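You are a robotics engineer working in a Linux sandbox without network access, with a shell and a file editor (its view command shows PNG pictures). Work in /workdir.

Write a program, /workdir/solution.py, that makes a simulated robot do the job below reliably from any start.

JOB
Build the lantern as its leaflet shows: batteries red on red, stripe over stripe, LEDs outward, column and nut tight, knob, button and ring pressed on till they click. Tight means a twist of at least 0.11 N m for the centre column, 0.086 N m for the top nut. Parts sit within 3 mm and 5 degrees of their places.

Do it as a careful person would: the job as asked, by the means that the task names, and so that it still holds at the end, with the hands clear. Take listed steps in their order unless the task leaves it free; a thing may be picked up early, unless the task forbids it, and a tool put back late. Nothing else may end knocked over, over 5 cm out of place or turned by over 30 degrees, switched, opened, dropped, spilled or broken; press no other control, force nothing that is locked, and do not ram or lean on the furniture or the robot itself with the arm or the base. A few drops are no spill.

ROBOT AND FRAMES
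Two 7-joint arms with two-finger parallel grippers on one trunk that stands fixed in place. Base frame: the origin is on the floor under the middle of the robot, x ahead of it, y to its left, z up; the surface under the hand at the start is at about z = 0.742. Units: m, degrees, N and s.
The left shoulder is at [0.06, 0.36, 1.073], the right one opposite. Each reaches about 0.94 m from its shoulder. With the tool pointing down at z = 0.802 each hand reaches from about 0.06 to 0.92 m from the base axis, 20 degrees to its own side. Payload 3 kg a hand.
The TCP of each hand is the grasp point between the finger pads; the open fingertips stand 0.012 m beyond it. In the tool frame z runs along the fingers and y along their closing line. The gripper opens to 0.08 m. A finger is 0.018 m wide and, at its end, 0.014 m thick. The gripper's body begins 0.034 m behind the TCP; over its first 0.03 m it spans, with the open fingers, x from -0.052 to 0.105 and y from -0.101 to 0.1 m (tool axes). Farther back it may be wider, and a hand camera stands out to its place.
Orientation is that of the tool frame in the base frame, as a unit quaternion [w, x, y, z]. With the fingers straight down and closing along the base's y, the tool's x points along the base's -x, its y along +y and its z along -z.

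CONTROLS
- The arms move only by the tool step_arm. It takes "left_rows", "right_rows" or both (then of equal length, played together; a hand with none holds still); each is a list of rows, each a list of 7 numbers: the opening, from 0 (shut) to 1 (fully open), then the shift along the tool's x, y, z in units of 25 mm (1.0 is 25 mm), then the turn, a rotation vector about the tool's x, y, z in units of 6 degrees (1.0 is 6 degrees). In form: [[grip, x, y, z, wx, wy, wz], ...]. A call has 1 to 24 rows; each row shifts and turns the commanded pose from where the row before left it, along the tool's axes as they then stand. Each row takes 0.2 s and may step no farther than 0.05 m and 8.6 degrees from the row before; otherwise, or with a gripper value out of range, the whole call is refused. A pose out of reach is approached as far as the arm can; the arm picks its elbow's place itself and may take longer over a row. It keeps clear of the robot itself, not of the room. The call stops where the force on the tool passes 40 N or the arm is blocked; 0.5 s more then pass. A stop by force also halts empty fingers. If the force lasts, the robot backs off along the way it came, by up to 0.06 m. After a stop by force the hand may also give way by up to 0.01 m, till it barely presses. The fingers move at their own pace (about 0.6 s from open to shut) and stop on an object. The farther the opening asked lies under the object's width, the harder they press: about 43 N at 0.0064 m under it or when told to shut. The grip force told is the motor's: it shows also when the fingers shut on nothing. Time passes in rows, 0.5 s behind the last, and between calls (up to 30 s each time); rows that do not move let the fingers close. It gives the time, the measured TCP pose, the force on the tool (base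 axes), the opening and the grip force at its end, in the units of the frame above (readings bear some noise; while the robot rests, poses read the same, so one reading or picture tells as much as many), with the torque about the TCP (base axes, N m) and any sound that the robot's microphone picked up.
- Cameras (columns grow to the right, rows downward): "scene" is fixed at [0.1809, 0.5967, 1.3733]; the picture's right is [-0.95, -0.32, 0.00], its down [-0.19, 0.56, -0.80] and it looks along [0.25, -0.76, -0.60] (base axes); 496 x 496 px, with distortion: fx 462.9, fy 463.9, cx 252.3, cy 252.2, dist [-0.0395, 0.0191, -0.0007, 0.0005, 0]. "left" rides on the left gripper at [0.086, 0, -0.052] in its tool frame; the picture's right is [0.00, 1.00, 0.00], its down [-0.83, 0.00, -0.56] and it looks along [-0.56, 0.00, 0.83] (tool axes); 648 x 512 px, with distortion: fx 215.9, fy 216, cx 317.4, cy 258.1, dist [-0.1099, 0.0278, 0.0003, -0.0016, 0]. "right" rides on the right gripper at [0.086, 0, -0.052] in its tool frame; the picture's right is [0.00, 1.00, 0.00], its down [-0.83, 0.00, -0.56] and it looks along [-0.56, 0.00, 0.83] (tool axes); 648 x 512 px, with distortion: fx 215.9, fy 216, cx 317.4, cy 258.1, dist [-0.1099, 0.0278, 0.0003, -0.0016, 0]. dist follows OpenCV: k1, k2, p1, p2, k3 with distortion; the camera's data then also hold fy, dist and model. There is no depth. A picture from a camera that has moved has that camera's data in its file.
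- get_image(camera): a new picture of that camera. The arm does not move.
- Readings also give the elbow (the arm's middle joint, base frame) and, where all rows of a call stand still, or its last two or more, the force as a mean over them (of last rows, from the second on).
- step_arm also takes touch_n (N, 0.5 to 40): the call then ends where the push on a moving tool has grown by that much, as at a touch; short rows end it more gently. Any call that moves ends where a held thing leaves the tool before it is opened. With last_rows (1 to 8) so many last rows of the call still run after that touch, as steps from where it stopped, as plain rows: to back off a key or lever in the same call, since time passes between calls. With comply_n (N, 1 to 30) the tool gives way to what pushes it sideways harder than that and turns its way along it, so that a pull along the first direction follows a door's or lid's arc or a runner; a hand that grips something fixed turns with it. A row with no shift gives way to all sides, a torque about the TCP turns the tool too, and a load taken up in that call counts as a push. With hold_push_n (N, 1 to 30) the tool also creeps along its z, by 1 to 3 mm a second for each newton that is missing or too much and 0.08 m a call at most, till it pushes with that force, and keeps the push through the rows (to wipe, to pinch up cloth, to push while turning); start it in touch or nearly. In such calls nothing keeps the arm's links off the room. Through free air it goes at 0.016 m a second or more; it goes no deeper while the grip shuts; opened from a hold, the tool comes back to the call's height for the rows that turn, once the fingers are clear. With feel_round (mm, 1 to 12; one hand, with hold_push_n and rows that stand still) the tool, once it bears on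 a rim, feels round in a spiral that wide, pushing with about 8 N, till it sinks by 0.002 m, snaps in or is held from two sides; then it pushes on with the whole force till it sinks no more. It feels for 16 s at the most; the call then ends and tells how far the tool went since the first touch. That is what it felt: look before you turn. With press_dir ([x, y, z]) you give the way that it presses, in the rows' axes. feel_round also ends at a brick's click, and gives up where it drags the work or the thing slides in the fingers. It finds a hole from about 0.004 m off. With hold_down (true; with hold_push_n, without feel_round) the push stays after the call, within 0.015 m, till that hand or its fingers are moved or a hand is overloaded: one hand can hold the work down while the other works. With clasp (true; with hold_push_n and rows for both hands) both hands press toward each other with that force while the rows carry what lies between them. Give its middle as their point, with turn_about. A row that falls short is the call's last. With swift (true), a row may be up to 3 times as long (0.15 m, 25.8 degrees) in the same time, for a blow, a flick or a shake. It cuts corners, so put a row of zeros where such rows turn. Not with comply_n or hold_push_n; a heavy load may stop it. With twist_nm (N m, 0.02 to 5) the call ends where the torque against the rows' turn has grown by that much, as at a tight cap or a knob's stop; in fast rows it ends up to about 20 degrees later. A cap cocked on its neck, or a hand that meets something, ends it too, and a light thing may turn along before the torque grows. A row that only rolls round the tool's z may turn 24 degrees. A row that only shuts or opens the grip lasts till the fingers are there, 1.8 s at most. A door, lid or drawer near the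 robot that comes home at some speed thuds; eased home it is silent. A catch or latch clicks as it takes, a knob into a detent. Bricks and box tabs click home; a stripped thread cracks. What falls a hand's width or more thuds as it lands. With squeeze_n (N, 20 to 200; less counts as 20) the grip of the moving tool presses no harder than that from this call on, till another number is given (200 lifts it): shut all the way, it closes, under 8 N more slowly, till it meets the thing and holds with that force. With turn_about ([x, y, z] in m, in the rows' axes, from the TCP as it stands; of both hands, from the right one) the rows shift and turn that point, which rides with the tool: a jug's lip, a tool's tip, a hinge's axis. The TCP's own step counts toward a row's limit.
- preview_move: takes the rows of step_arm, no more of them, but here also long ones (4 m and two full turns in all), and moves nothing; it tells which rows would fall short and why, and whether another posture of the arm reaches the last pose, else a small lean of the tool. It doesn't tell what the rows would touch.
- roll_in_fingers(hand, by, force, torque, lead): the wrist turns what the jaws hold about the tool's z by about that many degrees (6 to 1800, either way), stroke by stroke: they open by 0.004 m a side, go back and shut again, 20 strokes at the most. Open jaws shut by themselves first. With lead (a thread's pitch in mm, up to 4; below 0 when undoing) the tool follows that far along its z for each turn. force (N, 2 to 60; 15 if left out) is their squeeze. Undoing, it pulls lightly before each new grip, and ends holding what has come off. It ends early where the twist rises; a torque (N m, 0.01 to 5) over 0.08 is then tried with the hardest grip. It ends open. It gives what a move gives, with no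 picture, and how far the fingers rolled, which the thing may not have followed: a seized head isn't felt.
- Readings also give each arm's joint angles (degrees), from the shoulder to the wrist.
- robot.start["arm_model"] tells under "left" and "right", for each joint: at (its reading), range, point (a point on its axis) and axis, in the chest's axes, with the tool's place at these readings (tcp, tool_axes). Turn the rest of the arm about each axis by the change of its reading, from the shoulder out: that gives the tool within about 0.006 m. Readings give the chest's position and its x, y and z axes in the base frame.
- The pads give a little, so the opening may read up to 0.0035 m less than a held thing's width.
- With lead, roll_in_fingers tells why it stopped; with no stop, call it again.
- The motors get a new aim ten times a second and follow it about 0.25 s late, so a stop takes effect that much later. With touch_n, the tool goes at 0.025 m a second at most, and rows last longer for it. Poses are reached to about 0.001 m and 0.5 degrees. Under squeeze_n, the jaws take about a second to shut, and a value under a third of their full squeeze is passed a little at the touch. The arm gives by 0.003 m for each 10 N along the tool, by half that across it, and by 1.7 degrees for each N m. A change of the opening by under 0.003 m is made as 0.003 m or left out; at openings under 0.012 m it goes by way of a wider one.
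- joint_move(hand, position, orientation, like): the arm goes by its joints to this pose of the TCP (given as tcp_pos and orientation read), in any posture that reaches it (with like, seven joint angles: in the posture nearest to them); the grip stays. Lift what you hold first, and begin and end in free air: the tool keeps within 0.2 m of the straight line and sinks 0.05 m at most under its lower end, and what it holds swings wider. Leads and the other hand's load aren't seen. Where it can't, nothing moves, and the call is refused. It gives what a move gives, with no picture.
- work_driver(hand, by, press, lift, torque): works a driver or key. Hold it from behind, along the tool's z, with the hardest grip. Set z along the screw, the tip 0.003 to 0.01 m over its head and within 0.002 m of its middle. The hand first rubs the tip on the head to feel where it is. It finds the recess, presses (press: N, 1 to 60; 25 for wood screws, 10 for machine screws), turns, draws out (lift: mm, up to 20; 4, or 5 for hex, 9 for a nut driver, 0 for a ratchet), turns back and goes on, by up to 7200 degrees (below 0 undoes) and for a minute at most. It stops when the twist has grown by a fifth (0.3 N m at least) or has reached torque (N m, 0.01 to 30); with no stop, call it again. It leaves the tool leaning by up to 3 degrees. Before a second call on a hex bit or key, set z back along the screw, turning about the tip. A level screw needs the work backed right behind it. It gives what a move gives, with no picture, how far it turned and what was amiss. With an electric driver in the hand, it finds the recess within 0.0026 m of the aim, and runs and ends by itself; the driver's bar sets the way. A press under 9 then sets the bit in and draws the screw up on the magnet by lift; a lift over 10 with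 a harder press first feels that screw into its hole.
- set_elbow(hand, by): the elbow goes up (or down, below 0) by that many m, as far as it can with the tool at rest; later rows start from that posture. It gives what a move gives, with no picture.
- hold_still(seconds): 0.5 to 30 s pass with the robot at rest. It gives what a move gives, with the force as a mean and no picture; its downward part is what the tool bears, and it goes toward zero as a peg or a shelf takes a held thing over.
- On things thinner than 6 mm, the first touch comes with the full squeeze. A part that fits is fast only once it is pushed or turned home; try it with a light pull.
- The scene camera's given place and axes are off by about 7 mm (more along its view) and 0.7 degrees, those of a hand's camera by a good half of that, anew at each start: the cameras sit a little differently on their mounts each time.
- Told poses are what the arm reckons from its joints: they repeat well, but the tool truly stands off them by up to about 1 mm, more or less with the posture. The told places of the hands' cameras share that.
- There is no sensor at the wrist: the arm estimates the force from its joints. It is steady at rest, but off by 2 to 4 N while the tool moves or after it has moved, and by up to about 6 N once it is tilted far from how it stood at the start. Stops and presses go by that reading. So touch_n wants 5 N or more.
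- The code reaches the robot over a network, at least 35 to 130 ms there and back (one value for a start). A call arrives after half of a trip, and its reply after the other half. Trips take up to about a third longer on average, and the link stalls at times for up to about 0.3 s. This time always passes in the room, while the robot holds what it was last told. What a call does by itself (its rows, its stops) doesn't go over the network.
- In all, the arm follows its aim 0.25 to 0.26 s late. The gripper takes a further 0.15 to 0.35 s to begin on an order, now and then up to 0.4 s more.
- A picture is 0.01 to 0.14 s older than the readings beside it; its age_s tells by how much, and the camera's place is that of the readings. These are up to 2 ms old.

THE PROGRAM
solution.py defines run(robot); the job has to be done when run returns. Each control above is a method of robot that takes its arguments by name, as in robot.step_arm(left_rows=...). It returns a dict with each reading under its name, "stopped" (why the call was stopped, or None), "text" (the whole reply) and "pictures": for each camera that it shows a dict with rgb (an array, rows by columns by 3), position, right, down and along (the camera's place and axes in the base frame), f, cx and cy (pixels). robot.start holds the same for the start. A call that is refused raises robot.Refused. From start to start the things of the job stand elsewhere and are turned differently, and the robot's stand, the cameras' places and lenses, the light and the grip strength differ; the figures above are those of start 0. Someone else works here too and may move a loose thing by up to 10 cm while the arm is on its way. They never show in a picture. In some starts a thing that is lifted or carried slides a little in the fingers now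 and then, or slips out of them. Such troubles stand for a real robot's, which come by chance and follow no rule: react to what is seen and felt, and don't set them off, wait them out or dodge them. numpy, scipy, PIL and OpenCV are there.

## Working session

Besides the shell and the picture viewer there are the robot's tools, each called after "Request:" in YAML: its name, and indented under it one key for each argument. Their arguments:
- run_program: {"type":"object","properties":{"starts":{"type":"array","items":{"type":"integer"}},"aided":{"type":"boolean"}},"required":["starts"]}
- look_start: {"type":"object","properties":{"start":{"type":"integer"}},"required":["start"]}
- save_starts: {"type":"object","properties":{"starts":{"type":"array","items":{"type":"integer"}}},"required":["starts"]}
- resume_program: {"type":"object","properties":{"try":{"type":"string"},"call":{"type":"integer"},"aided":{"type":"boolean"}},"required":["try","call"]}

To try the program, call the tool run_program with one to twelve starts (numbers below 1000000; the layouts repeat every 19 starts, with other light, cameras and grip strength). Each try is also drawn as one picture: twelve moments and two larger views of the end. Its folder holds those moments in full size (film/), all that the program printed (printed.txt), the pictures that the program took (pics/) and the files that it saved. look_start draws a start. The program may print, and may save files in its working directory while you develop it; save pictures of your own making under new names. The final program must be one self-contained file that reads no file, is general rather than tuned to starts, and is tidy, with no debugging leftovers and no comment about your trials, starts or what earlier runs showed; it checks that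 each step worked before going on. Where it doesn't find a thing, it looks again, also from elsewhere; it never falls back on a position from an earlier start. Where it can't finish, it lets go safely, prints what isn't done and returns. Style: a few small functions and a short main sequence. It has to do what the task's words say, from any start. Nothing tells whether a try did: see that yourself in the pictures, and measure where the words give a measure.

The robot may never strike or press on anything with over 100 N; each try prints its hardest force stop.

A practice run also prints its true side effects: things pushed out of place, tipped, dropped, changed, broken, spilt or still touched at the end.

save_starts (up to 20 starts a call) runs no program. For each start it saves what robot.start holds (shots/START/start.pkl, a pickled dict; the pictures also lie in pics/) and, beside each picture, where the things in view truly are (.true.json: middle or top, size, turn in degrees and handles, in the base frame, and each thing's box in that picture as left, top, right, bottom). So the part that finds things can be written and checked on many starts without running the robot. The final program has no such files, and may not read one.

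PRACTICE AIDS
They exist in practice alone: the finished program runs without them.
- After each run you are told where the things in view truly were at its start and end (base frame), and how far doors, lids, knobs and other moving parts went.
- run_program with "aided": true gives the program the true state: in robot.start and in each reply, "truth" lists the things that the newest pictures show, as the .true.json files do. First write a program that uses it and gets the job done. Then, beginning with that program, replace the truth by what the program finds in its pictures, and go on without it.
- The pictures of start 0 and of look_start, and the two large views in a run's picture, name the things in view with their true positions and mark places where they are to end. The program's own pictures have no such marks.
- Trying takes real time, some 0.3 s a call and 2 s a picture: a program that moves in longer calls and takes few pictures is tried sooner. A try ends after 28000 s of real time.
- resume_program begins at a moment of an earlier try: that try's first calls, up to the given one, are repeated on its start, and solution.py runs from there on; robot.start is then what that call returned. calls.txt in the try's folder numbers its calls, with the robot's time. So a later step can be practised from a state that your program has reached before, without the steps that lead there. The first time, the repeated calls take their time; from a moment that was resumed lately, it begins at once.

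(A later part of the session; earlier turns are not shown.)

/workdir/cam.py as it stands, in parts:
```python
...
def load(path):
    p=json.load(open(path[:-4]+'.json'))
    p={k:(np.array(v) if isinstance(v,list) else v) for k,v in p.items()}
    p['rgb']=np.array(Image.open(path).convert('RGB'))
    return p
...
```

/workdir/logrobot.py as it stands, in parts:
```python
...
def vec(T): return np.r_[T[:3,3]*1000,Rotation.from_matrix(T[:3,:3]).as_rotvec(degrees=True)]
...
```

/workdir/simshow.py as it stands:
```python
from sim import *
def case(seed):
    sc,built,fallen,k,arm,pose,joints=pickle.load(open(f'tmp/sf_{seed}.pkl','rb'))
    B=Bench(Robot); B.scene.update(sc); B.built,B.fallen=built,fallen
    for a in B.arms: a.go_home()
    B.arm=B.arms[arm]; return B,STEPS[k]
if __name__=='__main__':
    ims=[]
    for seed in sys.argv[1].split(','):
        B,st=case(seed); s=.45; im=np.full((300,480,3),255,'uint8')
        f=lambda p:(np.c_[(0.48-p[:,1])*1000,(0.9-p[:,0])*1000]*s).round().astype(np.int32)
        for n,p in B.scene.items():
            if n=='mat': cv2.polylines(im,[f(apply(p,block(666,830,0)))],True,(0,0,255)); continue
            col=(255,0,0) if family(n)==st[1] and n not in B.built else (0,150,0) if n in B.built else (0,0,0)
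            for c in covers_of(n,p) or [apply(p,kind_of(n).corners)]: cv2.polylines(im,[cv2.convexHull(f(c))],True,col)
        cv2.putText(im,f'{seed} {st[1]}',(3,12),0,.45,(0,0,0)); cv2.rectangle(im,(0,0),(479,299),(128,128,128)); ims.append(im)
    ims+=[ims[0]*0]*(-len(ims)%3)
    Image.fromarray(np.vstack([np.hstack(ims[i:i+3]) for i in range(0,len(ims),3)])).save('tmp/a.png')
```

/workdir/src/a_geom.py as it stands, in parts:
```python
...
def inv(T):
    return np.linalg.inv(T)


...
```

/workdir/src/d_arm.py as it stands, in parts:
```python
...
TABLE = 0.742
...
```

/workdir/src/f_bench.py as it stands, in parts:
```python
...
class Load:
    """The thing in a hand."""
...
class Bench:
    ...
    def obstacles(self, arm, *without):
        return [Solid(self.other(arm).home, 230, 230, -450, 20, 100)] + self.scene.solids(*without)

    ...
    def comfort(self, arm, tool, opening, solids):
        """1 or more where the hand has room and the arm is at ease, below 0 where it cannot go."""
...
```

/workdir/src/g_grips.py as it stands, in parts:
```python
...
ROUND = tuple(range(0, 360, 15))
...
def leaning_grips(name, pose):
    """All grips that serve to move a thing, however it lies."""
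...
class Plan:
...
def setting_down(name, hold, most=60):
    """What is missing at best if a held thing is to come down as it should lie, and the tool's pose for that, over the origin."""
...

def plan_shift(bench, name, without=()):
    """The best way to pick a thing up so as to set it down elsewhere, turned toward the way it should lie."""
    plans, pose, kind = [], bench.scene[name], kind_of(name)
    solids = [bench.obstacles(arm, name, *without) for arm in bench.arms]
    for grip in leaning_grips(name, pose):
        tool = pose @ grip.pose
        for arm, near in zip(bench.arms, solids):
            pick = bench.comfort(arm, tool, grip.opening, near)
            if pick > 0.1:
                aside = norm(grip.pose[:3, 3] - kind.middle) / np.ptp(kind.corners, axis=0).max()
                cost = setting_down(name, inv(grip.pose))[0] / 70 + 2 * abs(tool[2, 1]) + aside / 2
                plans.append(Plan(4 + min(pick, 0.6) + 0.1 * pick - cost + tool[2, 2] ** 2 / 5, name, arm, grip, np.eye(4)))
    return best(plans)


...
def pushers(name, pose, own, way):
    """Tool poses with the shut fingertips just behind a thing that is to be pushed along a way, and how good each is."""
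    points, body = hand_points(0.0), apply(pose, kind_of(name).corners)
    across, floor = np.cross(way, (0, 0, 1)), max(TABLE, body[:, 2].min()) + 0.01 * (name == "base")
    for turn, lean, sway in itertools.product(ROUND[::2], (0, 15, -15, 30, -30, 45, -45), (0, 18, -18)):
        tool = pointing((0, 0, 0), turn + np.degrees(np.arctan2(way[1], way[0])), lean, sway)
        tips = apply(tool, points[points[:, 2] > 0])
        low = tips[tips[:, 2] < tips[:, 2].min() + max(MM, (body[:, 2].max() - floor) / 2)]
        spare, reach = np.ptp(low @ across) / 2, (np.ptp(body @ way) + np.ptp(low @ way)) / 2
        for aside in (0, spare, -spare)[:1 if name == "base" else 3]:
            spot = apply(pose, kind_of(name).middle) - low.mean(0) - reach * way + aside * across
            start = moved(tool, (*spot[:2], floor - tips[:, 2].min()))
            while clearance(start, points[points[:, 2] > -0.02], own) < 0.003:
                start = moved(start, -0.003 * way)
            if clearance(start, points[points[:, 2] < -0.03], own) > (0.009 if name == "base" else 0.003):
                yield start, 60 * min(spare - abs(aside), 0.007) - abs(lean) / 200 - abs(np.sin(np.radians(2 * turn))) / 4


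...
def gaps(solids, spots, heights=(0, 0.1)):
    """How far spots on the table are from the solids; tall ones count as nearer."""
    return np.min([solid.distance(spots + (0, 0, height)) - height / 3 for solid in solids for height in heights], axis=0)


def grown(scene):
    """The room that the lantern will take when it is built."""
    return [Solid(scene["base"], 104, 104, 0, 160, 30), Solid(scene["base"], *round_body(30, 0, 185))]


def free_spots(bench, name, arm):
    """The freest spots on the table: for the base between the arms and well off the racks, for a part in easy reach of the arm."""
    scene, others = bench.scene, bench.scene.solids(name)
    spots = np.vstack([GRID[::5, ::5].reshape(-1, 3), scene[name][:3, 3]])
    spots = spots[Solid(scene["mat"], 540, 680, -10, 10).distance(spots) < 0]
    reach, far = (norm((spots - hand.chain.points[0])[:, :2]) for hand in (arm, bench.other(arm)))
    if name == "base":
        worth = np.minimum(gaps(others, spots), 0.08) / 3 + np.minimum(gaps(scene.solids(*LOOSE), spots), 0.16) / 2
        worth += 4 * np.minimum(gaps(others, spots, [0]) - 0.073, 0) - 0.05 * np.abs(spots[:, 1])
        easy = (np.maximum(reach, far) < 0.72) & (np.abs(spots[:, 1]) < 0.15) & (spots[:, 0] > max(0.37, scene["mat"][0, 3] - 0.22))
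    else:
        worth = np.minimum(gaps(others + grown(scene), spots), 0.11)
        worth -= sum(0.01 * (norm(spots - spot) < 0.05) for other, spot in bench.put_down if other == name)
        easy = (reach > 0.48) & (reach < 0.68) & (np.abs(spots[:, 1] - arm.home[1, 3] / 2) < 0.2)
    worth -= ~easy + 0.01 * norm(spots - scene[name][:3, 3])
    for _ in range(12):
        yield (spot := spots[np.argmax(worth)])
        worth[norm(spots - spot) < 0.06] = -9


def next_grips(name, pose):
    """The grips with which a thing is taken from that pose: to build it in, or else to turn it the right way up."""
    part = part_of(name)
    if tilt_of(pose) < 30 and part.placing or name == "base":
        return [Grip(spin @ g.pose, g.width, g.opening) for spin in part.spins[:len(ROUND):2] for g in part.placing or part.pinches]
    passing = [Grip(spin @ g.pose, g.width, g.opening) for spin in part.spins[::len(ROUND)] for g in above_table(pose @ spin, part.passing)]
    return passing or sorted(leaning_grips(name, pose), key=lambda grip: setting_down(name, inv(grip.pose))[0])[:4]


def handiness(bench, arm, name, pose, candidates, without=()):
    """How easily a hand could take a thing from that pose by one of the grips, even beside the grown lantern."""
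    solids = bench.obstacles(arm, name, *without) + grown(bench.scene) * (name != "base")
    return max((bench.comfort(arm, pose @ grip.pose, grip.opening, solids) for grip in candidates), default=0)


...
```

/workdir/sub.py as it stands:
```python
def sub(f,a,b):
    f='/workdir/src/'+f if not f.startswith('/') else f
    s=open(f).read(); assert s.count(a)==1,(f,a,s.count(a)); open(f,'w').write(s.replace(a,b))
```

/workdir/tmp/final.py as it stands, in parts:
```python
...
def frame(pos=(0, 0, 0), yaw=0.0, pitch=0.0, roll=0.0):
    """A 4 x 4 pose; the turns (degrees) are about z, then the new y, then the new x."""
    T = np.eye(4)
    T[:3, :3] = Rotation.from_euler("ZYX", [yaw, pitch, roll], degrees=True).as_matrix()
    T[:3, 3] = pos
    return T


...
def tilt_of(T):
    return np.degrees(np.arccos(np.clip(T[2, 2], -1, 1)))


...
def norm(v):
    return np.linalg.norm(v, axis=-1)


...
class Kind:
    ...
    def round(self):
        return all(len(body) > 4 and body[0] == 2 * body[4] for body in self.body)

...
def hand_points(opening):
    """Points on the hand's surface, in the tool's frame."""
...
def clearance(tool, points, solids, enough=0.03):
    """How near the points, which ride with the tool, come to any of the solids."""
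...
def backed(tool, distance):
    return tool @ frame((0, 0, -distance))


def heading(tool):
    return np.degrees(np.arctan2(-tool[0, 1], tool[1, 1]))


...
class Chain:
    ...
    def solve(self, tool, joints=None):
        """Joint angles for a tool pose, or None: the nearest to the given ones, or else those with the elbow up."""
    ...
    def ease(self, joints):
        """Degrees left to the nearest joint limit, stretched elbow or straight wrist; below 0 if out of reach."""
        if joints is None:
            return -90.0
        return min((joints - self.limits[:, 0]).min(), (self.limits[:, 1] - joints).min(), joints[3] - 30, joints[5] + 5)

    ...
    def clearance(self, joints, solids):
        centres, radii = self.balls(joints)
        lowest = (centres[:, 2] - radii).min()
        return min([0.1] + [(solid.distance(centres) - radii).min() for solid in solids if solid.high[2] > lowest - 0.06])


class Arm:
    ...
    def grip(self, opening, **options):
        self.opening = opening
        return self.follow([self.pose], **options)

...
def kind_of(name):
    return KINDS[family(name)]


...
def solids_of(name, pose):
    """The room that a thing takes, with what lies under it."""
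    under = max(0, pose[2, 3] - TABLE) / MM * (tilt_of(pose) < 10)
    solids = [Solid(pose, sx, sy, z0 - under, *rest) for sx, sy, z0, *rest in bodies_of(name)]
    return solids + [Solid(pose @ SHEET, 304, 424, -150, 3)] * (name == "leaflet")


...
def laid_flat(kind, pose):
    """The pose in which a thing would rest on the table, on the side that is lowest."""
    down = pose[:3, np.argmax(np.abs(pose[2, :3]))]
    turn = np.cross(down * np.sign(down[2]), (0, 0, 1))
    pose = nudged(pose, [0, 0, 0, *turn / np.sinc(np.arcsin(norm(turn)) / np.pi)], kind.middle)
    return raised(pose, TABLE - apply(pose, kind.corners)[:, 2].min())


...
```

```bash
cd /workdir && cat src/e_find.py src/e_gfall.py
```

```text
# ---------------------------------------------------------------- finding things

LOOSE = ("deck", "hood", "base", "battery 1", "battery 2", "retainer", "ring", "nut", "button", "knob", "globe")
CELL = 0.002
GRID = np.stack(np.meshgrid(np.arange(0.16, 1.14, CELL), np.arange(-0.70, 0.56, CELL), [TABLE], indexing="ij"), -1)[:, :, 0]


def sharpness(view, points):
    """How well a view shows the points: best from near and from straight above."""
    offset = view.camera[:3, 3] - points
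    return (offset[..., 2] / norm(offset)) ** 3 / norm(offset) ** 2


def edge_field(views, colour, height, covers):
    """The direction of the colour's rise all over the table at a height, as the views agree on it."""
    points = GRID + [0, 0, height]
    total, weights = 0, 1e-3
    for view in views:
        seen = apply(inv(view.camera), points)
        uv = view.pixels(seen)
        weight = cv2.erode(sample(view.open_pixels(covers), uv), np.ones((5, 5))) * (seen[..., 2] > 0.02)
        weight = weight * sharpness(view, points)
        rise = np.stack(np.gradient(cv2.GaussianBlur(sample(view.layer(colour), uv), (0, 0), 0.9)), -1)
        total = total + rise * (weight / np.sqrt((rise ** 2).sum(-1) + 3.0 ** 2))[..., None]
        weights = weights + weight
    return (total / weights[..., None]).astype(np.float32)


def outline_match(field, corners):
    """For each cell, how much of a flat outline around it lies on edges that rise inward."""
    a, b = corners[:, :2] / CELL, np.roll(corners[:, :2], -1, 0) / CELL
    half = int(np.abs(a).max()) + 2
    kernel = np.zeros((2 * half + 1, 2 * half + 1, 2), np.float32)
    for p, q in zip(a, b):
        count = int(norm(q - p) * 2) + 1
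        cells = np.round(np.linspace(p, q, count + 1)[:-1]).astype(int) + half
        np.add.at(kernel, (cells[:, 0], cells[:, 1]), np.array([p[1] - q[1], q[0] - p[0]]) / count)
    return sum(cv2.filter2D(field[..., k], -1, kernel[..., k], borderType=cv2.BORDER_CONSTANT) for k in (0, 1)) / norm(b - a).sum()


def edge_support(views, masks, pieces, pose, reach):
    """The mean strength of the edges along the pieces' outlines, each piece counting alike."""
    steps = [find_edges(view, [piece], inv(view.camera) @ pose, reach, mask)[3]
             for view, mask in zip(views, masks) for piece in pieces]
    return np.mean([np.clip(s, 0, 15).sum() / max(len(s), 1) for s in steps])


def best_views(views, pose, covers, count=2):
    def worth(view):
        shown = sample(view.open_pixels(covers), view.project(apply(pose, cylinder(25, 10)))[None]).mean()
        return shown * sharpness(view, pose[:3, 3])
    return sorted(views, key=worth)[-count:]


def search(kind, views, allowed, covers, height=0.0):
    """The likeliest pose of a thing of this kind at a height over the allowed cells, and how well it matches there."""
    corners, colour = kind.key
    middle = frame((*corners[:, :2].mean(0), 0))
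    pivot = inv(frame(np.array(kind.rest[:3]) * MM, *kind.rest[3:])) @ middle
    field = edge_field(views, colour, corners[0, 2] + height, covers)
    matches = np.array([outline_match(field, apply(frame(yaw=yaw) @ inv(middle), corners)) for yaw in kind.yaws])
    match, results = matches.max(0) * allowed, []
    while len(results) < kind.tries and all(score ** 2 < match.max() for score, _ in results):
        cell = np.unravel_index(np.argmax(match), match.shape)
        pose = frame(GRID[cell] + (0, 0, height), kind.yaws[np.argmax(matches[:, cell[0], cell[1]])]) @ inv(pivot)
        near = best_views(views, pose, covers)
        masks = [view.open_pixels(covers) for view in near]
        for reach in (4, 1.5):
            pose = max((pose @ pivot @ frame(yaw=360 * k / kind.faces) @ inv(pivot) for k in range(kind.faces)),
                       key=lambda p: edge_support(near, masks, kind.looks, p, reach))
            pose, share = fit_standing(near, kind.looks, pose, covers, reaches=(reach + 2, 3, 2))
        results.append((np.sqrt(max(match[cell], 0)) * share, pose))
        match[norm(GRID - GRID[cell]) < 0.015] = 0
    score, pose = max(results, key=lambda result: result[0])
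    return pose, score


def family(name):
    return name.rstrip(" 1234")


def rack_of(name):
    return next((rack for rack in RACKS if name in RACKS[rack]), None)


def kind_of(name):
    return KINDS[family(name)]


def bodies_of(name):
    return [(*body, 0, 0, 0)[:7] for body in kind_of(name).body]


def solids_of(name, pose):
    """The room that a thing takes, with what lies under it."""
    under = max(0, pose[2, 3] - TABLE) / MM * (tilt_of(pose) < 10)
    solids = [Solid(pose, sx, sy, z0 - under, *rest) for sx, sy, z0, *rest in bodies_of(name)]
    return solids + [Solid(pose @ SHEET, 304, 424, -150, 3)] * (name == "leaflet")


def covers_of(name, pose):
    if name in ("mat", "globe"):
        return []
    covers = [block(sx, sy, z0, z1, x, y, corner) for sx, sy, z0, z1, corner, x, y in bodies_of(name)]
    if name == "leaflet":
        covers = [np.vstack(covers + [kind_of(name).looks[0][0]])]
    return [apply(pose, corners) for corners in covers]


class Scene(dict):
    """The poses of the things, by name."""

    def solids(self, *without):
        return [solid for name, pose in self.items() if name not in without for solid in solids_of(name, pose)]

    def covers(self, *without):
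        return [cover for name, pose in self.items() if name not in without for cover in covers_of(name, pose)]

    def free_cells(self, *without, gap=0.004):
        """Cells of the table that the known things leave free."""
        points = GRID.reshape(-1, 3) + [0, 0, 0.003]
        free = Solid(self["mat"], 680, 940, -10, 10, y=-15).distance(points) < 0
        for solid in self.solids(*without):
            near = free & (norm(points - solid.pose[:3, 3]) < norm(solid.half) + gap)
            free[near] = solid.distance(points[near]) > gap
        return free.reshape(GRID.shape[:2])

    def find(self, name, views, allowed=None):
        """Looks for a thing all over the table and notes its pose; False if it does not show."""
        allowed = self.free_cells(name) if allowed is None else allowed
        pose, score = search(kind_of(name), views, allowed, self.covers(name))
        log("find", name, round(score, 2), vec(pose)[[0, 1, 5]])
        if score > kind_of(name).least:
            self[name] = pose
            self.update({part: pose @ frame((0, y * MM, 0.006)) for part, y in RACKS.get(name, {}).items()})
        return score > kind_of(name).least

    def map_table(self, views_by_hand):
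        """Finds everything in the hands' first pictures, and with them how each camera sits."""
        views = sum(views_by_hand, [])
        self.find("mat", views, True)
        self.find("leaflet", views, norm(GRID - self["mat"][:3, 3] - (0.13, 0, 0)) < 0.15)
        large = [name for name in LOOSE[:3] if self.find(name, views)]
        for own in views_by_hand:
            mount = calibrate(own, [(KINDS[name].looks, self[name]) for name in large])
            for view in own:
                view.mount = mount
        for name in ("mat", "leaflet", *large):
            near = best_views(views, self[name], []) if name in large else views
            self[name] = fit_standing(near, KINDS[name].looks, self[name])[0]
        for name in (*RACKS, *LOOSE[3:]):
            self.find(name, views)
# ---------------------------------------------------------------- finding things that have fallen

# A fallen thing lies on one of its sides or leans, and may be turned end for end.
FALLS = [frame(yaw=yaw, pitch=pitch, roll=roll) @ side for side in (np.eye(4), frame(pitch=90), frame(roll=90))
         for yaw in np.arange(0, 360, 7.5) for pitch, roll in ((0, 0), (11, 0), (22, 0), (36, 0), (0, 11), (0, 22), (0, 36))]
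FLIPS = [np.eye(4), frame(yaw=180), frame(pitch=180), frame(roll=180)]
TUMBLES = [frame(yaw=yaw, pitch=90) for yaw in range(0, 360, 45)]


def footing(solids, x, y, half=0.1):
    """Points round a spot on which a thing could rest: on the table, and on top of the solids."""
    steps = np.arange(-half, half + MM, 0.004)
    flat = np.stack(np.meshgrid(x + steps, y + steps, [0]), -1).reshape(-1, 3)
    tops = [flat[solid.distance(flat + (0, 0, solid.pose[2, 3])) < 0] + (0, 0, solid.high[2] - MM)
            for solid in solids if solid.high[2] < TABLE + 0.165]
    return np.vstack([flat + (0, 0, TABLE)] + tops)


def edge_maps(view, colour, mask):
    """For each of 16 outward directions, how well each pixel would do as a point of an outline."""
    down, right = np.gradient(cv2.GaussianBlur(view.layer(colour), (0, 0), 1.0))
    size = np.sqrt(down ** 2 + right ** 2 + 2.5 ** 2)
    maps = [np.clip(-(right * np.cos(a) + down * np.sin(a)) / size, 0, 1) ** 3 for a in np.arange(16) * np.pi / 8]
    maps = [cv2.GaussianBlur(cv2.dilate(m.astype(np.float32), np.ones((5, 5))), (0, 0), 1.0) for m in maps]
    return np.where(mask > 0, maps, np.float32(0.25))


def rough_poses(kind, views, masks, feet):
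    """Poses, best first, in which the outlines roughly lie on edges while the thing rests on one of the feet."""
    pieces = [piece for piece in kind.looks if np.ptp(piece[0], axis=0).min() > MM][:4]
    maps = [[edge_maps(view, colour, mask) for _, colour in pieces] for view, mask in zip(views, masks)]
    found = []
    for fall in FALLS:
        turned = apply(fall, kind.corners)
        pose, score = moved(fall, -turned[turned[:, 2] < turned[:, 2].min() + MM].mean(0)), 0
        for view, mask, own in zip(views, masks, maps):
            to_camera = inv(view.camera)
            centres = (view.K @ apply(to_camera, feet).T).astype(np.float32)
            for (corners, _), edges in zip(pieces, own):
                points, _, normals = outline(view, corners, to_camera @ moved(pose, feet.mean(0)), 6.0)
                way = np.round(np.arctan2(normals[:, 1:], normals[:, :1]) * 8 / np.pi).astype(int) % 16
                u, v, w = centres[:, None] + (view.K @ to_camera[:3, :3] @ apply(pose, points).T).astype(np.float32)[..., None]
                v, u = (np.clip(a / np.maximum(w, 0.01) + 0.5, 0, size - 1).astype(int) for a, size in zip((v, u), mask.shape))
                score = score + (edges[way, v, u] - 0.4).sum(0)
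        found += [(score[k], moved(pose, feet[k])) for k in np.argsort(score)[-2:]]
    return [pose for _, pose in sorted(found, key=lambda entry: -entry[0])], pieces


def distinct(kind, poses, solids, count):
    """The first poses that lie neither inside a solid nor in nearly the same room as an earlier one."""
    kept, size, middle = [], np.ptp(kind.corners, axis=0), kind.middle
    for pose in poses:
        room = np.r_[apply(pose, middle), ((pose[:3, :3] * size) @ pose[:3, :3].T).ravel() / 3]
        if len(kept) < count and all(norm(room - other) > 0.007 for other, _ in kept) and clearance(pose, middle[None], solids) > 0:
            kept.append((room, pose))
    return [pose for _, pose in kept]


class Sight:
    """Pictures of one spot, with the covers and solids that hide parts of it."""

    def __init__(self, views, covers, solids):
        self.views, self.solids = views, solids
        self.masks = [view.open_pixels(covers) for view in views]

    def hidden(self, view, points, in_hole):
        """Which points lie behind a solid; those inside one count only if the thing may stand in a hole."""
        rays = view.camera[:3, 3] - points
        rays = points + rays / norm(rays)[:, None] * (np.linspace(0, 0.36, 15) ** 2)[:, None, None]
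        inside = np.zeros(rays.shape[:2], bool)
        for solid in self.solids:
            near = ((rays > solid.low) & (rays < solid.high)).all(-1)
            inside[near] |= solid.distance(rays[near]) < -MM / 2
        return inside.any(0) & (in_hole | ~inside[0])

    def evidence(self, pieces, pose):
        """By how many more of the outlines' points lie on an edge than do not, and out of how many."""
        matches, count = [], 0
        for view, mask in zip(self.views, self.masks):
            points, edges, _, steps = find_edges(view, pieces, inv(view.camera) @ pose, 1.5, mask)
            points, count = apply(pose, points), count + len(points)
            match = np.clip(steps / 5, 0, 1) / (1 + (norm(edges - view.project(points)) / 1.6) ** 4)
            matches = np.r_[matches, match[~self.hidden(view, points, abs(pose[2, 2]) > 0.99)]]
        return np.sum(matches - 0.45), max(len(matches), 0.6 * count, 50)

    def fit(self, pieces, middle, poses, reaches):
        """The poses near the given ones in which the outlines lie on edges, best first."""
        fitted = []
        for pose in poses:
            x, _ = fit([(view, mask, pieces, lambda x, c=inv(view.camera): c @ nudged(pose, x, middle))
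                        for view, mask in zip(self.views, self.masks)], [0.005] * 3 + [0.2] * 3, reaches)
            fitted.append(nudged(pose, x, middle))
        return sorted(fitted, key=lambda pose: -self.evidence(pieces, pose)[0])


def laid_flat(kind, pose):
    """The pose in which a thing would rest on the table, on the side that is lowest."""
    down = pose[:3, np.argmax(np.abs(pose[2, :3]))]
    turn = np.cross(down * np.sign(down[2]), (0, 0, 1))
    pose = nudged(pose, [0, 0, 0, *turn / np.sinc(np.arcsin(norm(turn)) / np.pi)], kind.middle)
    return raised(pose, TABLE - apply(pose, kind.corners)[:, 2].min())


def search_fallen(scene, name, views, spot, likely):
    """The pose of a thing that lies anyhow near a spot, or near one of the likely poses, and how well it matches there."""
    kind, solids = kind_of(name), scene.solids()
    twins, middle = scene.covers(*[other for other in scene if family(other) != family(name)]), kind.middle
    sight = Sight(views, twins, scene.solids("mat", "base", "globe"))

    def worth(pose):
        """A long thing does not stand on its head, and its foot stays near where it came down."""
        unlikely = 100 * (middle[2] > 0.03 and tilt_of(pose) > 125) + 100 * norm((pose - likely[0])[:2, 3])
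        return sight.evidence(kind.pieces, pose)[0] - unlikely * (middle[2] > 0.03)

    poses, pieces = rough_poses(kind, views, sight.masks, footing(solids, *spot))
    poses = sight.fit(pieces, middle, distinct(kind, poses, solids, 25), (7, 4, 2.5))
    flips = FLIPS + [frame(yaw=90), frame(yaw=-90)] * (kind.faces == 4) + TUMBLES * (name in ("knob", "button"))
    poses = [pose @ frame(middle) @ flip @ frame((0, 0, slide) - middle) for pose in distinct(kind, poses, solids, 5)
             for flip in flips for slide in ((-0.018, -0.009, 0, 0.009, 0.018) if middle[2] > 0.06 else (0,))]
    poses = sight.fit(kind.pieces, middle, poses, (4, 2.5, 2))
    poses += sight.fit(kind.pieces, middle, [pose for pose in likely if norm(pose[:2, 3] - spot) < 0.15], (8, 5, 3, 2))
    pose = max(poses, key=worth, default=likely[0])
    if kind.round:
        pose = pose @ frame(yaw=np.degrees(np.arctan2(pose[2, 1], pose[2, 0])))
    flat = fit_standing(views, kind.pieces, laid_flat(kind, pose), twins, reaches=(3, 2, 2))[0]
    (lying, _), (leaning, count) = sight.evidence(kind.pieces, flat), sight.evidence(kind.pieces, pose)
    log("flat?", round(lying), round(leaning), count)
    return flat if lying > 0.9 * leaning else pose, leaning / count
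```

```bash
cd /workdir && export OMP_NUM_THREADS=1 OPENBLAS_NUM_THREADS=1 && cat > t.py <<'E'
from simshow import *
B,st=case(1221)
n='button'; pose=B.scene[n]; print(vec(pose),tilt_of(pose), pose[:3,2])
rows=[]
for g in leaning_grips(n,pose):
    tool=pose@g.pose
    c=setting_down(n,inv(g.pose))[0]
    cs=[round(B.comfort(a,tool,g.opening,B.obstacles(a,n)),2) for a in B.arms]
    pts=hand_points(round(g.opening,3))
    near=min((clearance(tool,pts,solids_of(k,p)),k) for k,p in B.scene.items() if k!=n)
    rows.append((round(c,1),cs,round(tool[2,1],2),round(np.degrees(np.arccos(-tool[2,2]))),round(heading(tool)),near, np.round(g.pose[:3,3]*1000,1)))
for r in sorted(rows,key=lambda r:r[0])[:40]: print(r)
print(len(rows))
E
python3 t.py; python3 simshow.py 1221,1108,1194
```

```text
[ 536.75 -355.63  749.     29.58  110.4   110.4 ] 90.00000000000001 [ 0.5   0.87 -0.  ]/workdir/t.py:11: RuntimeWarning: invalid value encountered in arccos
  rows.append((round(c,1),cs,round(tool[2,1],2),round(np.degrees(np.arccos(-tool[2,2]))),round(heading(tool)),near, np.round(g.pose[:3,3]*1000,1)))
Traceback (most recent call last):
  File "/workdir/t.py", line 11, in <module>
    rows.append((round(c,1),cs,round(tool[2,1],2),round(np.degrees(np.arccos(-tool[2,2]))),round(heading(tool)),near, np.round(g.pose[:3,3]*1000,1)))
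                                                  ~~~~~^^^^^^^^^^^^^^^^^^^^^^^^^^^^^^^^^^^
ValueError: cannot convert float NaN to integer
```

View /workdir/tmp/a.png

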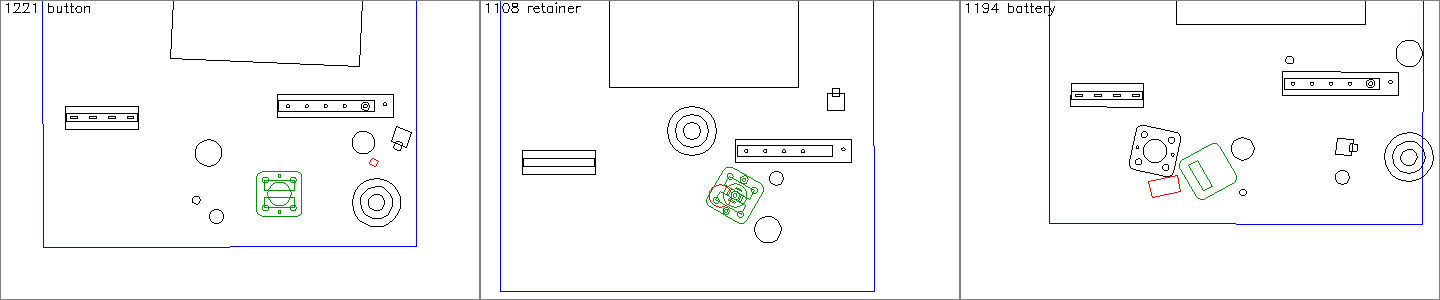

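```bash
cd /workdir && export OMP_NUM_THREADS=1 OPENBLAS_NUM_THREADS=1 && sed -i 's/np.arccos(-tool\[2,2\])/np.arccos(min(1,-tool[2,2]))/' t.py && python3 t.py | cut -c1-200
```

```text
[ 536.75 -355.63  749.     29.58  110.4   110.4 ] 90.00000000000001 [ 0.5   0.87 -0.  ]
(np.float64(20.0), [np.float64(-1.01), np.float64(-1.01)], np.float64(0.0), 25, -120, (np.float64(-0.006746179270266693), 'column'), array([ 0. ,  7.7, 17. ]))
(np.float64(22.5), [np.float64(-1.01), np.float64(-1.01)], np.float64(-0.0), 45, 60, (np.float64(-0.0067648377762993695), 'column'), array([ 0. ,  7.8, 17. ]))
(np.float64(28.5), [np.float64(-1.01), np.float64(-1.01)], np.float64(-0.0), 45, 60, (np.float64(-0.006721249281639951), 'column'), array([0. , 7.8, 7. ]))
(np.float64(30.0), [np.float64(-1.0), np.float64(-1.0)], np.float64(0.0), 15, -120, (np.float64(-0.0015637436337566438), 'retainer'), array([ 0. ,  6.9, 17. ]))
(np.float64(31.0), [np.float64(-1.01), np.float64(-1.01)], np.float64(0.0), 25, -120, (np.float64(0.0009645131381593643), 'column'), array([0. , 7.7, 7. ]))
(np.float64(38.0), [np.float64(-1.01), np.float64(-1.01)], np.float64(-0.0), 25, 60, (np.float64(-0.006746179270266672), 'column'), array([ 0. ,  7.7, 17. ]))
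(np.float64(38.2), [np.float64(-5.15), np.float64(-1.37)], np.float64(0.0), 15, -120, (np.float64(0.006435436026186042), 'retainer'), array([0. , 6.9, 7. ]))
(np.float64(40.5), [np.float64(-1.0), np.float64(-1.0)], np.float64(0.26), 15, -120, (np.float64(-0.0017995200442169554), 'retainer'), array([ 0. , 11.5, 17. ]))
(np.float64(40.5), [np.float64(-1.0), np.float64(-1.0)], np.float64(-0.26), 15, -120, (np.float64(-0.0021722482737442615), 'retainer'), array([ 0. , 11.5, 17. ]))
(np.float64(42.5), [np.float64(-1.01), np.float64(-1.01)], np.float64(-0.0), 25, 60, (np.float64(0.0009645131381594181), 'column'), array([0. , 7.7, 7. ]))
(np.float64(45.0), [np.float64(-1.0), np.float64(-1.0)], np.float64(0.0), 0, -120, (np.float64(-0.0021808778066684693), 'retainer'), array([ 0.,  5., 17.]))
(np.float64(48.0), [np.float64(-1.0), np.float64(-1.0)], np.float64(-0.0), 15, 60, (np.float64(-0.0015637436337566438), 'retainer'), array([ 0. ,  6.9, 17. ]))
(np.float64(49.5), [np.float64(-5.15), np.float64(-3.57)], np.float64(0.26), 15, -120, (np.float64(0.007288995468607664), 'hood'), array([ 0. , 11.5,  7. ]))
(np.float64(49.5), [np.float64(-5.15), np.float64(0.49)], np.float64(-0.26), 15, -120, (np.float64(0.007524512959881504), 'retainer'), array([ 0. , 11.5,  7. ]))
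(np.float64(52.3), [np.float64(-5.15), np.float64(-0.06)], np.float64(0.0), 0, -120, (np.float64(0.007817777315963191), 'retainer'), array([0., 5., 7.]))
(np.float64(52.5), [np.float64(-5.18), np.float64(0.97)], np.float64(-0.0), 15, 60, (np.float64(0.006435436026186042), 'retainer'), array([0. , 6.9, 7. ]))
(np.float64(60.0), [np.float64(-1.0), np.float64(-1.0)], np.float64(0.0), 15, -120, (np.float64(-0.004658742811845412), 'retainer'), array([ 0. ,  6.9, 17. ]))
(np.float64(63.0), [np.float64(-1.0), np.float64(-1.0)], np.float64(-0.26), 15, 60, (np.float64(-0.0017995200442169554), 'retainer'), array([ 0. , 11.5, 17. ]))
(np.float64(63.0), [np.float64(-1.0), np.float64(-1.0)], np.float64(0.26), 15, 60, (np.float64(-0.0021722482737442615), 'retainer'), array([ 0. , 11.5, 17. ]))
(np.float64(64.5), [np.float64(-5.16), np.float64(0.72)], np.float64(0.0), 15, -120, (np.float64(0.005018902494855919), 'retainer'), array([0. , 6.9, 7. ]))
(np.float64(67.5), [np.float64(-5.18), np.float64(0.67)], np.float64(-0.26), 15, 60, (np.float64(0.007288995468607664), 'hood'), array([ 0. , 11.5,  7. ]))
(np.float64(67.5), [np.float64(-5.18), np.float64(1.12)], np.float64(0.26), 15, 60, (np.float64(0.007524512959881504), 'retainer'), array([ 0. , 11.5,  7. ]))
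(np.float64(67.5), [np.float64(-1.0), np.float64(-1.0)], np.float64(-0.0), 0, 60, (np.float64(-0.0021808778066684693), 'retainer'), array([ 0.,  5., 17.]))
(np.float64(69.2), [np.float64(-5.18), np.float64(1.07)], np.float64(-0.0), 0, 60, (np.float64(0.007817777315963191), 'retainer'), array([0., 5., 7.]))
(np.float64(70.0), [np.float64(-1.01), np.float64(-1.01)], np.float64(0.0), 25, -120, (np.float64(-0.006392871288667384), 'retainer'), array([ 0. ,  7.7, 17. ]))
(np.float64(74.5), [np.float64(-5.16), np.float64(0.55)], np.float64(0.0), 25, -120, (np.float64(0.003590041941275872), 'retainer'), array([0. , 7.7, 7. ]))
(np.float64(82.5), [np.float64(-5.19), np.float64(0.75)], np.float64(-0.0), 15, 60, (np.float64(0.005018902494855919), 'retainer'), array([0. , 6.9, 7. ]))
(np.float64(82.5), [np.float64(-1.0), np.float64(-1.0)], np.float64(-0.0), 15, 60, (np.float64(-0.004658742811845412), 'retainer'), array([ 0. ,  6.9, 17. ]))
(np.float64(92.5), [np.float64(-5.19), np.float64(0.59)], np.float64(-0.0), 25, 60, (np.float64(0.003590041941275872), 'retainer'), array([0. , 7.7, 7. ]))
(np.float64(92.5), [np.float64(-1.01), np.float64(-1.01)], np.float64(-0.0), 25, 60, (np.float64(-0.006392871288667384), 'retainer'), array([ 0. ,  7.7, 17. ]))
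(np.float64(94.5), [np.float64(-1.0), np.float64(-1.0)], np.float64(0.0), 45, -120, (np.float64(-0.0039583694396574266), 'hood'), array([0. , 7.8, 7. ]))
(np.float64(94.5), [np.float64(-1.0), np.float64(-1.0)], np.float64(0.0), 45, -120, (np.float64(-0.003817662350913736), 'retainer'), array([ 0. ,  7.8, 17. ]))
32
```

```bash
cd /workdir && export OMP_NUM_THREADS=1 OPENBLAS_NUM_THREADS=1 && cat > t.py <<'E'
from simshow import *
B,st=case(1221)
n='button'
for it in range(3):
    pose=B.scene[n]
    plan=plan_shift(B,n); print('shift',plan.worth,plan.arm.side,vec(plan.grip.pose))
    B.arm=plan.arm; B.load=Load(n,inv(plan.grip.pose),plan.grip.width); load=B.load; arm=B.arm
    for most in (60,35,20,0):
        c,tool=setting_down(n,load.pose,most)
        rest=laid_flat(kind_of(n),tool@load.pose); again=next_grips(n,rest)
        print(most,c,'lean',round(np.degrees(np.arccos(min(1,-tool[2,2])))),'tilt',round(tilt_of(tool@load.pose)),[ (round(setting_down(n,inv(g.pose))[0]),round((rest@g.pose)[2,1],2),round(np.degrees(np.arccos(min(1,-(rest@g.pose)[2,2])))),round(heading(rest@g.pose)-heading(tool))) for g in again])
        solids=B.obstacles(arm,n)
        if most==60:
          for rank,spot in enumerate(free_spots(B,n,arm)):
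            print(rank,spot[:2].round(2),[(yaw,round(e,1),round(handiness(B,arm,n,frame(spot*(1,1,0),yaw)@rest,again),1)) for yaw in ROUND[::2] if (e:=B.comfort(arm,frame(spot*(1,1,0),yaw)@tool,load.width+.016,solids))>.1])
    break
E
python3 t.py | sed 's/np.float64//g' | cut -c1-250
```

```text
shift 3.8859111097240184 right [  0.     6.92   7.    80.18  80.18 -61.52]
60 52.50000000000001 lean 25 tilt 50 [(20, (0.0), 25, -180), (22, (-0.0), 45, 0), (29, (-0.0), 45, 0), (30, (0.0), 15, -180)]
0 [ 0.66 -0.06] [(120, (0.2), (-1.0))]
1 [ 0.57 -0.25] []
2 [ 0.6  -0.09] []
3 [ 0.59 -0.19] []
4 [ 0.74 -0.36] [(90, (1.2), (-1.0))]
5 [ 0.47 -0.02] []
6 [ 0.54 -0.35] [(60, (0.8), (-1.0))]
7 [ 0.73 -0.25] []
8 [ 0.61 -0.36] [(330, (0.1), (-1.0))]
9 [ 0.61 -0.3 ] []
10 [ 0.71 -0.18] []
11 [ 0.53 -0.05] []
35 52.50000000000001 lean 25 tilt 50 [(20, (0.0), 25, -180), (22, (-0.0), 45, 0), (29, (-0.0), 45, 0), (30, (0.0), 15, -180)]
20 57.00000000000001 lean 20 tilt 55 [(20, (0.0), 25, -180), (23, (-0.0), 45, 0), (29, (-0.0), 45, 0), (30, (0.0), 15, -180)]
0 75.0 lean 0 tilt 75 [(20, (0.0), 25, -180), (22, (-0.0), 45, 0), (29, (-0.0), 45, 0), (30, (0.0), 15, -180)]
```

```bash
cd /workdir && export OMP_NUM_THREADS=1 OPENBLAS_NUM_THREADS=1 && cat > t.py <<'E'
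from simshow import *
B,st=case(1221)
n='button'
pose=B.scene[n]
plan=plan_shift(B,n); print('shift',plan.worth,plan.arm.side,vec(plan.grip.pose))
B.arm=plan.arm; B.load=Load(n,inv(plan.grip.pose),plan.grip.width); load=B.load; arm=B.arm
c,tool=setting_down(n,load.pose,60); print(tool.round(3))
solids=B.obstacles(arm,n); pts=hand_points(round(load.width+.016,3))
for rank,spot in enumerate(free_spots(B,n,arm)):
    print(rank,spot[:2].round(2),round(gaps(B.scene.solids(n)+grown(B.scene),spot[None])[0],3))
    if rank in(0,2,5):
      for yaw in ROUND[::2]:
        t=frame(spot*(1,1,0),yaw)@tool
        near=min((round(min(clearance(p,pts,solids_of(k,q)) for p in (t,backed(t,.03))),3),k) for k,q in B.scene.items() if k!=n)
        print('   ',yaw,round(heading(t)),round(B.comfort(arm,t,load.width+.016,solids),2),near,round(arm.chain.ease(arm.chain.solve(t))),arm.chain.solve(t) is not None and round(arm.chain.clearance(arm.chain.solve(t),solids),3))
E
python3 t.py | sed 's/np.float64//g' | cut -c1-250
```

```text
shift 3.8859111097240184 right [  0.     6.92   7.    80.18  80.18 -61.52]
[[-0.91  0.    0.42 -0.  ]
 [ 0.    1.    0.   -0.  ]
 [-0.42  0.   -0.91  0.76]
 [ 0.    0.    0.    1.  ]]
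0 [ 0.66 -0.06] 0.062
    0 0 -1.0 ((-0.003), 'globe') 16 0.045
    30 30 -1.01 ((-0.013), 'globe') 4 0.047
    60 60 -1.0 ((-0.0), 'globe') 20 0.041
    90 90 -1.01 ((-0.011), 'rod rack') 36 0.028
    120 120 0.24 ((0.001), 'rod 1') 49 0.036
    150 150 -1.01 ((-0.009), 'leaflet') 43 0.06
    180 180 -1.01 ((-0.012), 'leaflet') 35 0.052
    210 -150 -1.01 ((-0.006), 'leaflet') 26 0.063
    240 -120 -1.01 ((-0.006), 'globe') 5 0.072
    270 -90 -1.02 ((-0.018), 'globe') -18 0.056
    300 -60 -1.01 ((-0.005), 'globe') 0 0.036
    330 -30 -1.03 ((-0.028), 'globe') 16 0.033
1 [ 0.57 -0.25] 0.053
2 [ 0.6  -0.09] 0.048
    0 0 -1.02 ((-0.023), 'deck') 14 0.059
    30 30 -1.02 ((-0.023), 'deck') -7 0.043
    60 60 -1.0 ((-0.003), 'rod 1') 17 0.076
    90 90 -1.01 ((-0.01), 'deck') 32 0.048
    120 120 -1.01 ((-0.012), 'rod rack') 47 0.029
    150 150 -1.01 ((-0.008), 'rod rack') 53 0.03
    180 180 -1.0 ((-0.001), 'rod 1') 46 0.05
    210 -150 -1.02 ((-0.017), 'globe') 27 0.076
    240 -120 -1.02 ((-0.02), 'globe') 8 0.049
    270 -90 -1.01 ((-0.013), 'globe') -23 0.033
    300 -60 -1.03 ((-0.026), 'globe') -8 0.032
    330 -30 -1.01 ((-0.01), 'globe') 5 0.042
3 [ 0.59 -0.19] 0.039
4 [ 0.74 -0.36] 0.037
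5 [ 0.47 -0.02] 0.035
    0 0 -1.01 ((-0.01), 'deck') -5 0.1
    30 30 -1.01 ((-0.01), 'deck') -15 0.074
    60 60 -1.02 ((-0.022), 'deck') 11 0.1
    90 90 -1.02 ((-0.023), 'deck') 24 0.093
    120 120 -1.03 ((-0.027), 'globe') 36 0.069
    150 150 -1.03 ((-0.027), 'globe') 48 0.046
    180 180 -1.01 ((-0.015), 'globe') 51 0.032
    210 -150 -1.03 ((-0.028), 'globe') 34 0.031
    240 -120 -1.02 ((-0.018), 'globe') 18 0.037
    270 -90 -1.03 ((-0.029), 'globe') -34 0.057
    300 -60 -1.02 ((-0.016), 'globe') -21 0.082
    330 -30 -0.48 ((0.006), 'deck') -11 0.1
6 [ 0.54 -0.35] 0.025
7 [ 0.73 -0.25] 0.023
8 [ 0.61 -0.36] 0.017
9 [ 0.61 -0.3 ] 0.012
10 [ 0.71 -0.18] 0.013
11 [ 0.53 -0.05] 0.013
```

```bash
cd /workdir && export OMP_NUM_THREADS=1 OPENBLAS_NUM_THREADS=1 && cat > t.py <<'E'
from sub import sub
sub('g_grips.py','''        easy = (reach > 0.48) & (reach < 0.68) & (np.abs(spots[:, 1] - arm.home[1, 3] / 2) < 0.2)
''','''        worth -= 0.04 * ((np.abs(reach - 0.58) > 0.1) | (np.abs(spots[:, 1] - arm.home[1, 3] / 2) > 0.2))
        easy = (np.abs(reach - 0.59) < 0.15) & (arm.chain.sign * spots[:, 1] < 0.16) & (spots[:, 1] > -0.39)
''')
sub('g_grips.py','''def plan_shift(bench, name, without=()):
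    """The best way to pick a thing up so as to set it down elsewhere, turned toward the way it should lie."""
    plans, pose, kind = [], bench.scene[name], kind_of(name)
''','''def shift_cost(name, pose, grip):
    """How poor a grip is for moving a thing: aslant, off its middle, or of no use for turning it the way it should lie."""
    kind, tool = kind_of(name), pose @ grip.pose
    aside = norm(grip.pose[:3, 3] - kind.middle) / np.ptp(kind.corners, axis=0).max()
    return setting_down(name, inv(grip.pose))[0] / 70 + 2 * abs(tool[2, 1]) + aside / 2 - tool[2, 2] ** 2 / 5


def plan_shift(bench, name, without=()):
    """The best way to pick a thing up so as to set it down elsewhere, turned toward the way it should lie."""
    plans, pose = [], bench.scene[name]
''')
sub('g_grips.py','''        tool = pose @ grip.pose
        for arm, near in zip(bench.arms, solids):
            pick = bench.comfort(arm, tool, grip.opening, near)
            if pick > 0.1:
                aside = norm(grip.pose[:3, 3] - kind.middle) / np.ptp(kind.corners, axis=0).max()
                cost = setting_down(name, inv(grip.pose))[0] / 70 + 2 * abs(tool[2, 1]) + aside / 2
                plans.append(Plan(4 + min(pick, 0.6) + 0.1 * pick - cost + tool[2, 2] ** 2 / 5, name, arm, grip, np.eye(4)))
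''','''        for arm, near in zip(bench.arms, solids):
            if (pick := bench.comfort(arm, pose @ grip.pose, grip.opening, near)) > 0.1:
                plans.append(Plan(4 + min(pick, 0.6) + 0.1 * pick - shift_cost(name, pose, grip), name, arm, grip, np.eye(4)))
''')
sub('g_grips.py','''key=lambda grip: setting_down(name, inv(grip.pose))[0])[:4]''','''key=lambda grip: shift_cost(name, pose, grip))[:4]''')
E
python3 t.py && python3 sim.py 1221,1178 0 0.1
```

```text
1221 ok 32s 11 s:base s:nut DROP:button(180) s:button*2 DROP:board3(90) s:board3*2 DROP:column(89) s:column DROP:hood(0)
1178 ok 33s 12 s:base DROP:battery2(90) s:battery2 DROP:deck(0) DROP:knob(180) s:knob*2 DROP:board3(90) s:board3? p:board3? p:base DROP:globe(0)
```

```bash
cd /workdir && export OMP_NUM_THREADS=1 OPENBLAS_NUM_THREADS=1 && cat > t.py <<'E'
from sub import sub
sub('g_grips.py','''    across, floor = np.cross(way, (0, 0, 1)), max(TABLE, body[:, 2].min()) + 0.01 * (name == "base")
    for turn, lean, sway in itertools.product(ROUND[::2], (0, 15, -15, 30, -30, 45, -45), (0, 18, -18)):
''','''    across, floor = np.cross(way, (0, 0, 1)), max(TABLE, body[:, 2].min())
    floor += (name == "base") * max(0.01, (max(solid.high[2] for solid in own) - TABLE) / 7)
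    for turn, lean, sway in itertools.product(ROUND[::2], (0, 15, -15, 30, -30, 38, 45, -45), (0, 18, -18)):
''')
E
python3 t.py && python3 sim.py 1153,1156,1163,1200,1258,1108,1194 0 0.1
```

```text
1153 FAIL nut: no hand can get at the nut 69s 9 DROP:deck(0) s:button DROP:board3(90) s:board3 s:retainer DROP:nut(180) s:nut? p:nut? p:base?
1156 FAIL nut: no hand can get at the nut 77s 8 s:base s:battery1 s:knob DROP:hood(0) DROP:nut(179) s:nut? p:nut? p:base?
1163 FAIL nut: no hand can get at the nut 85s 10 s:base s:nut s:ring s:battery1 DROP:button(0) DROP:rod2(89) DROP:nut(0) s:nut? p:nut? p:base?
1200 FAIL nut: no hand can get at the nut 83s 11 s:base s:hood noway s:ring DROP:battery1(0) DROP:globe(0) DROP:hood(0) DROP:nut(0) s:nut? p:nut? p:base?
1258 ok 25s 9 s:base s:nut s:ring DROP:button(180) s:button*2 DROP:nut(0) DROP:ring(99) s:ring
1194 FAIL battery: no hand can get at the battery 10s 6 s:base s:battery1 DROP:battery1(89) s:battery1? p:battery1? p:base?
1108 ok 45s 15 s:base s:hood s:ring s:deck DROP:board4(90) DROP:board1(90) s:board4? p:board4 s:board1? p:board1 s:board1? p:base s:board1 DROP:rod2(89) DROP:rod4(89)
```

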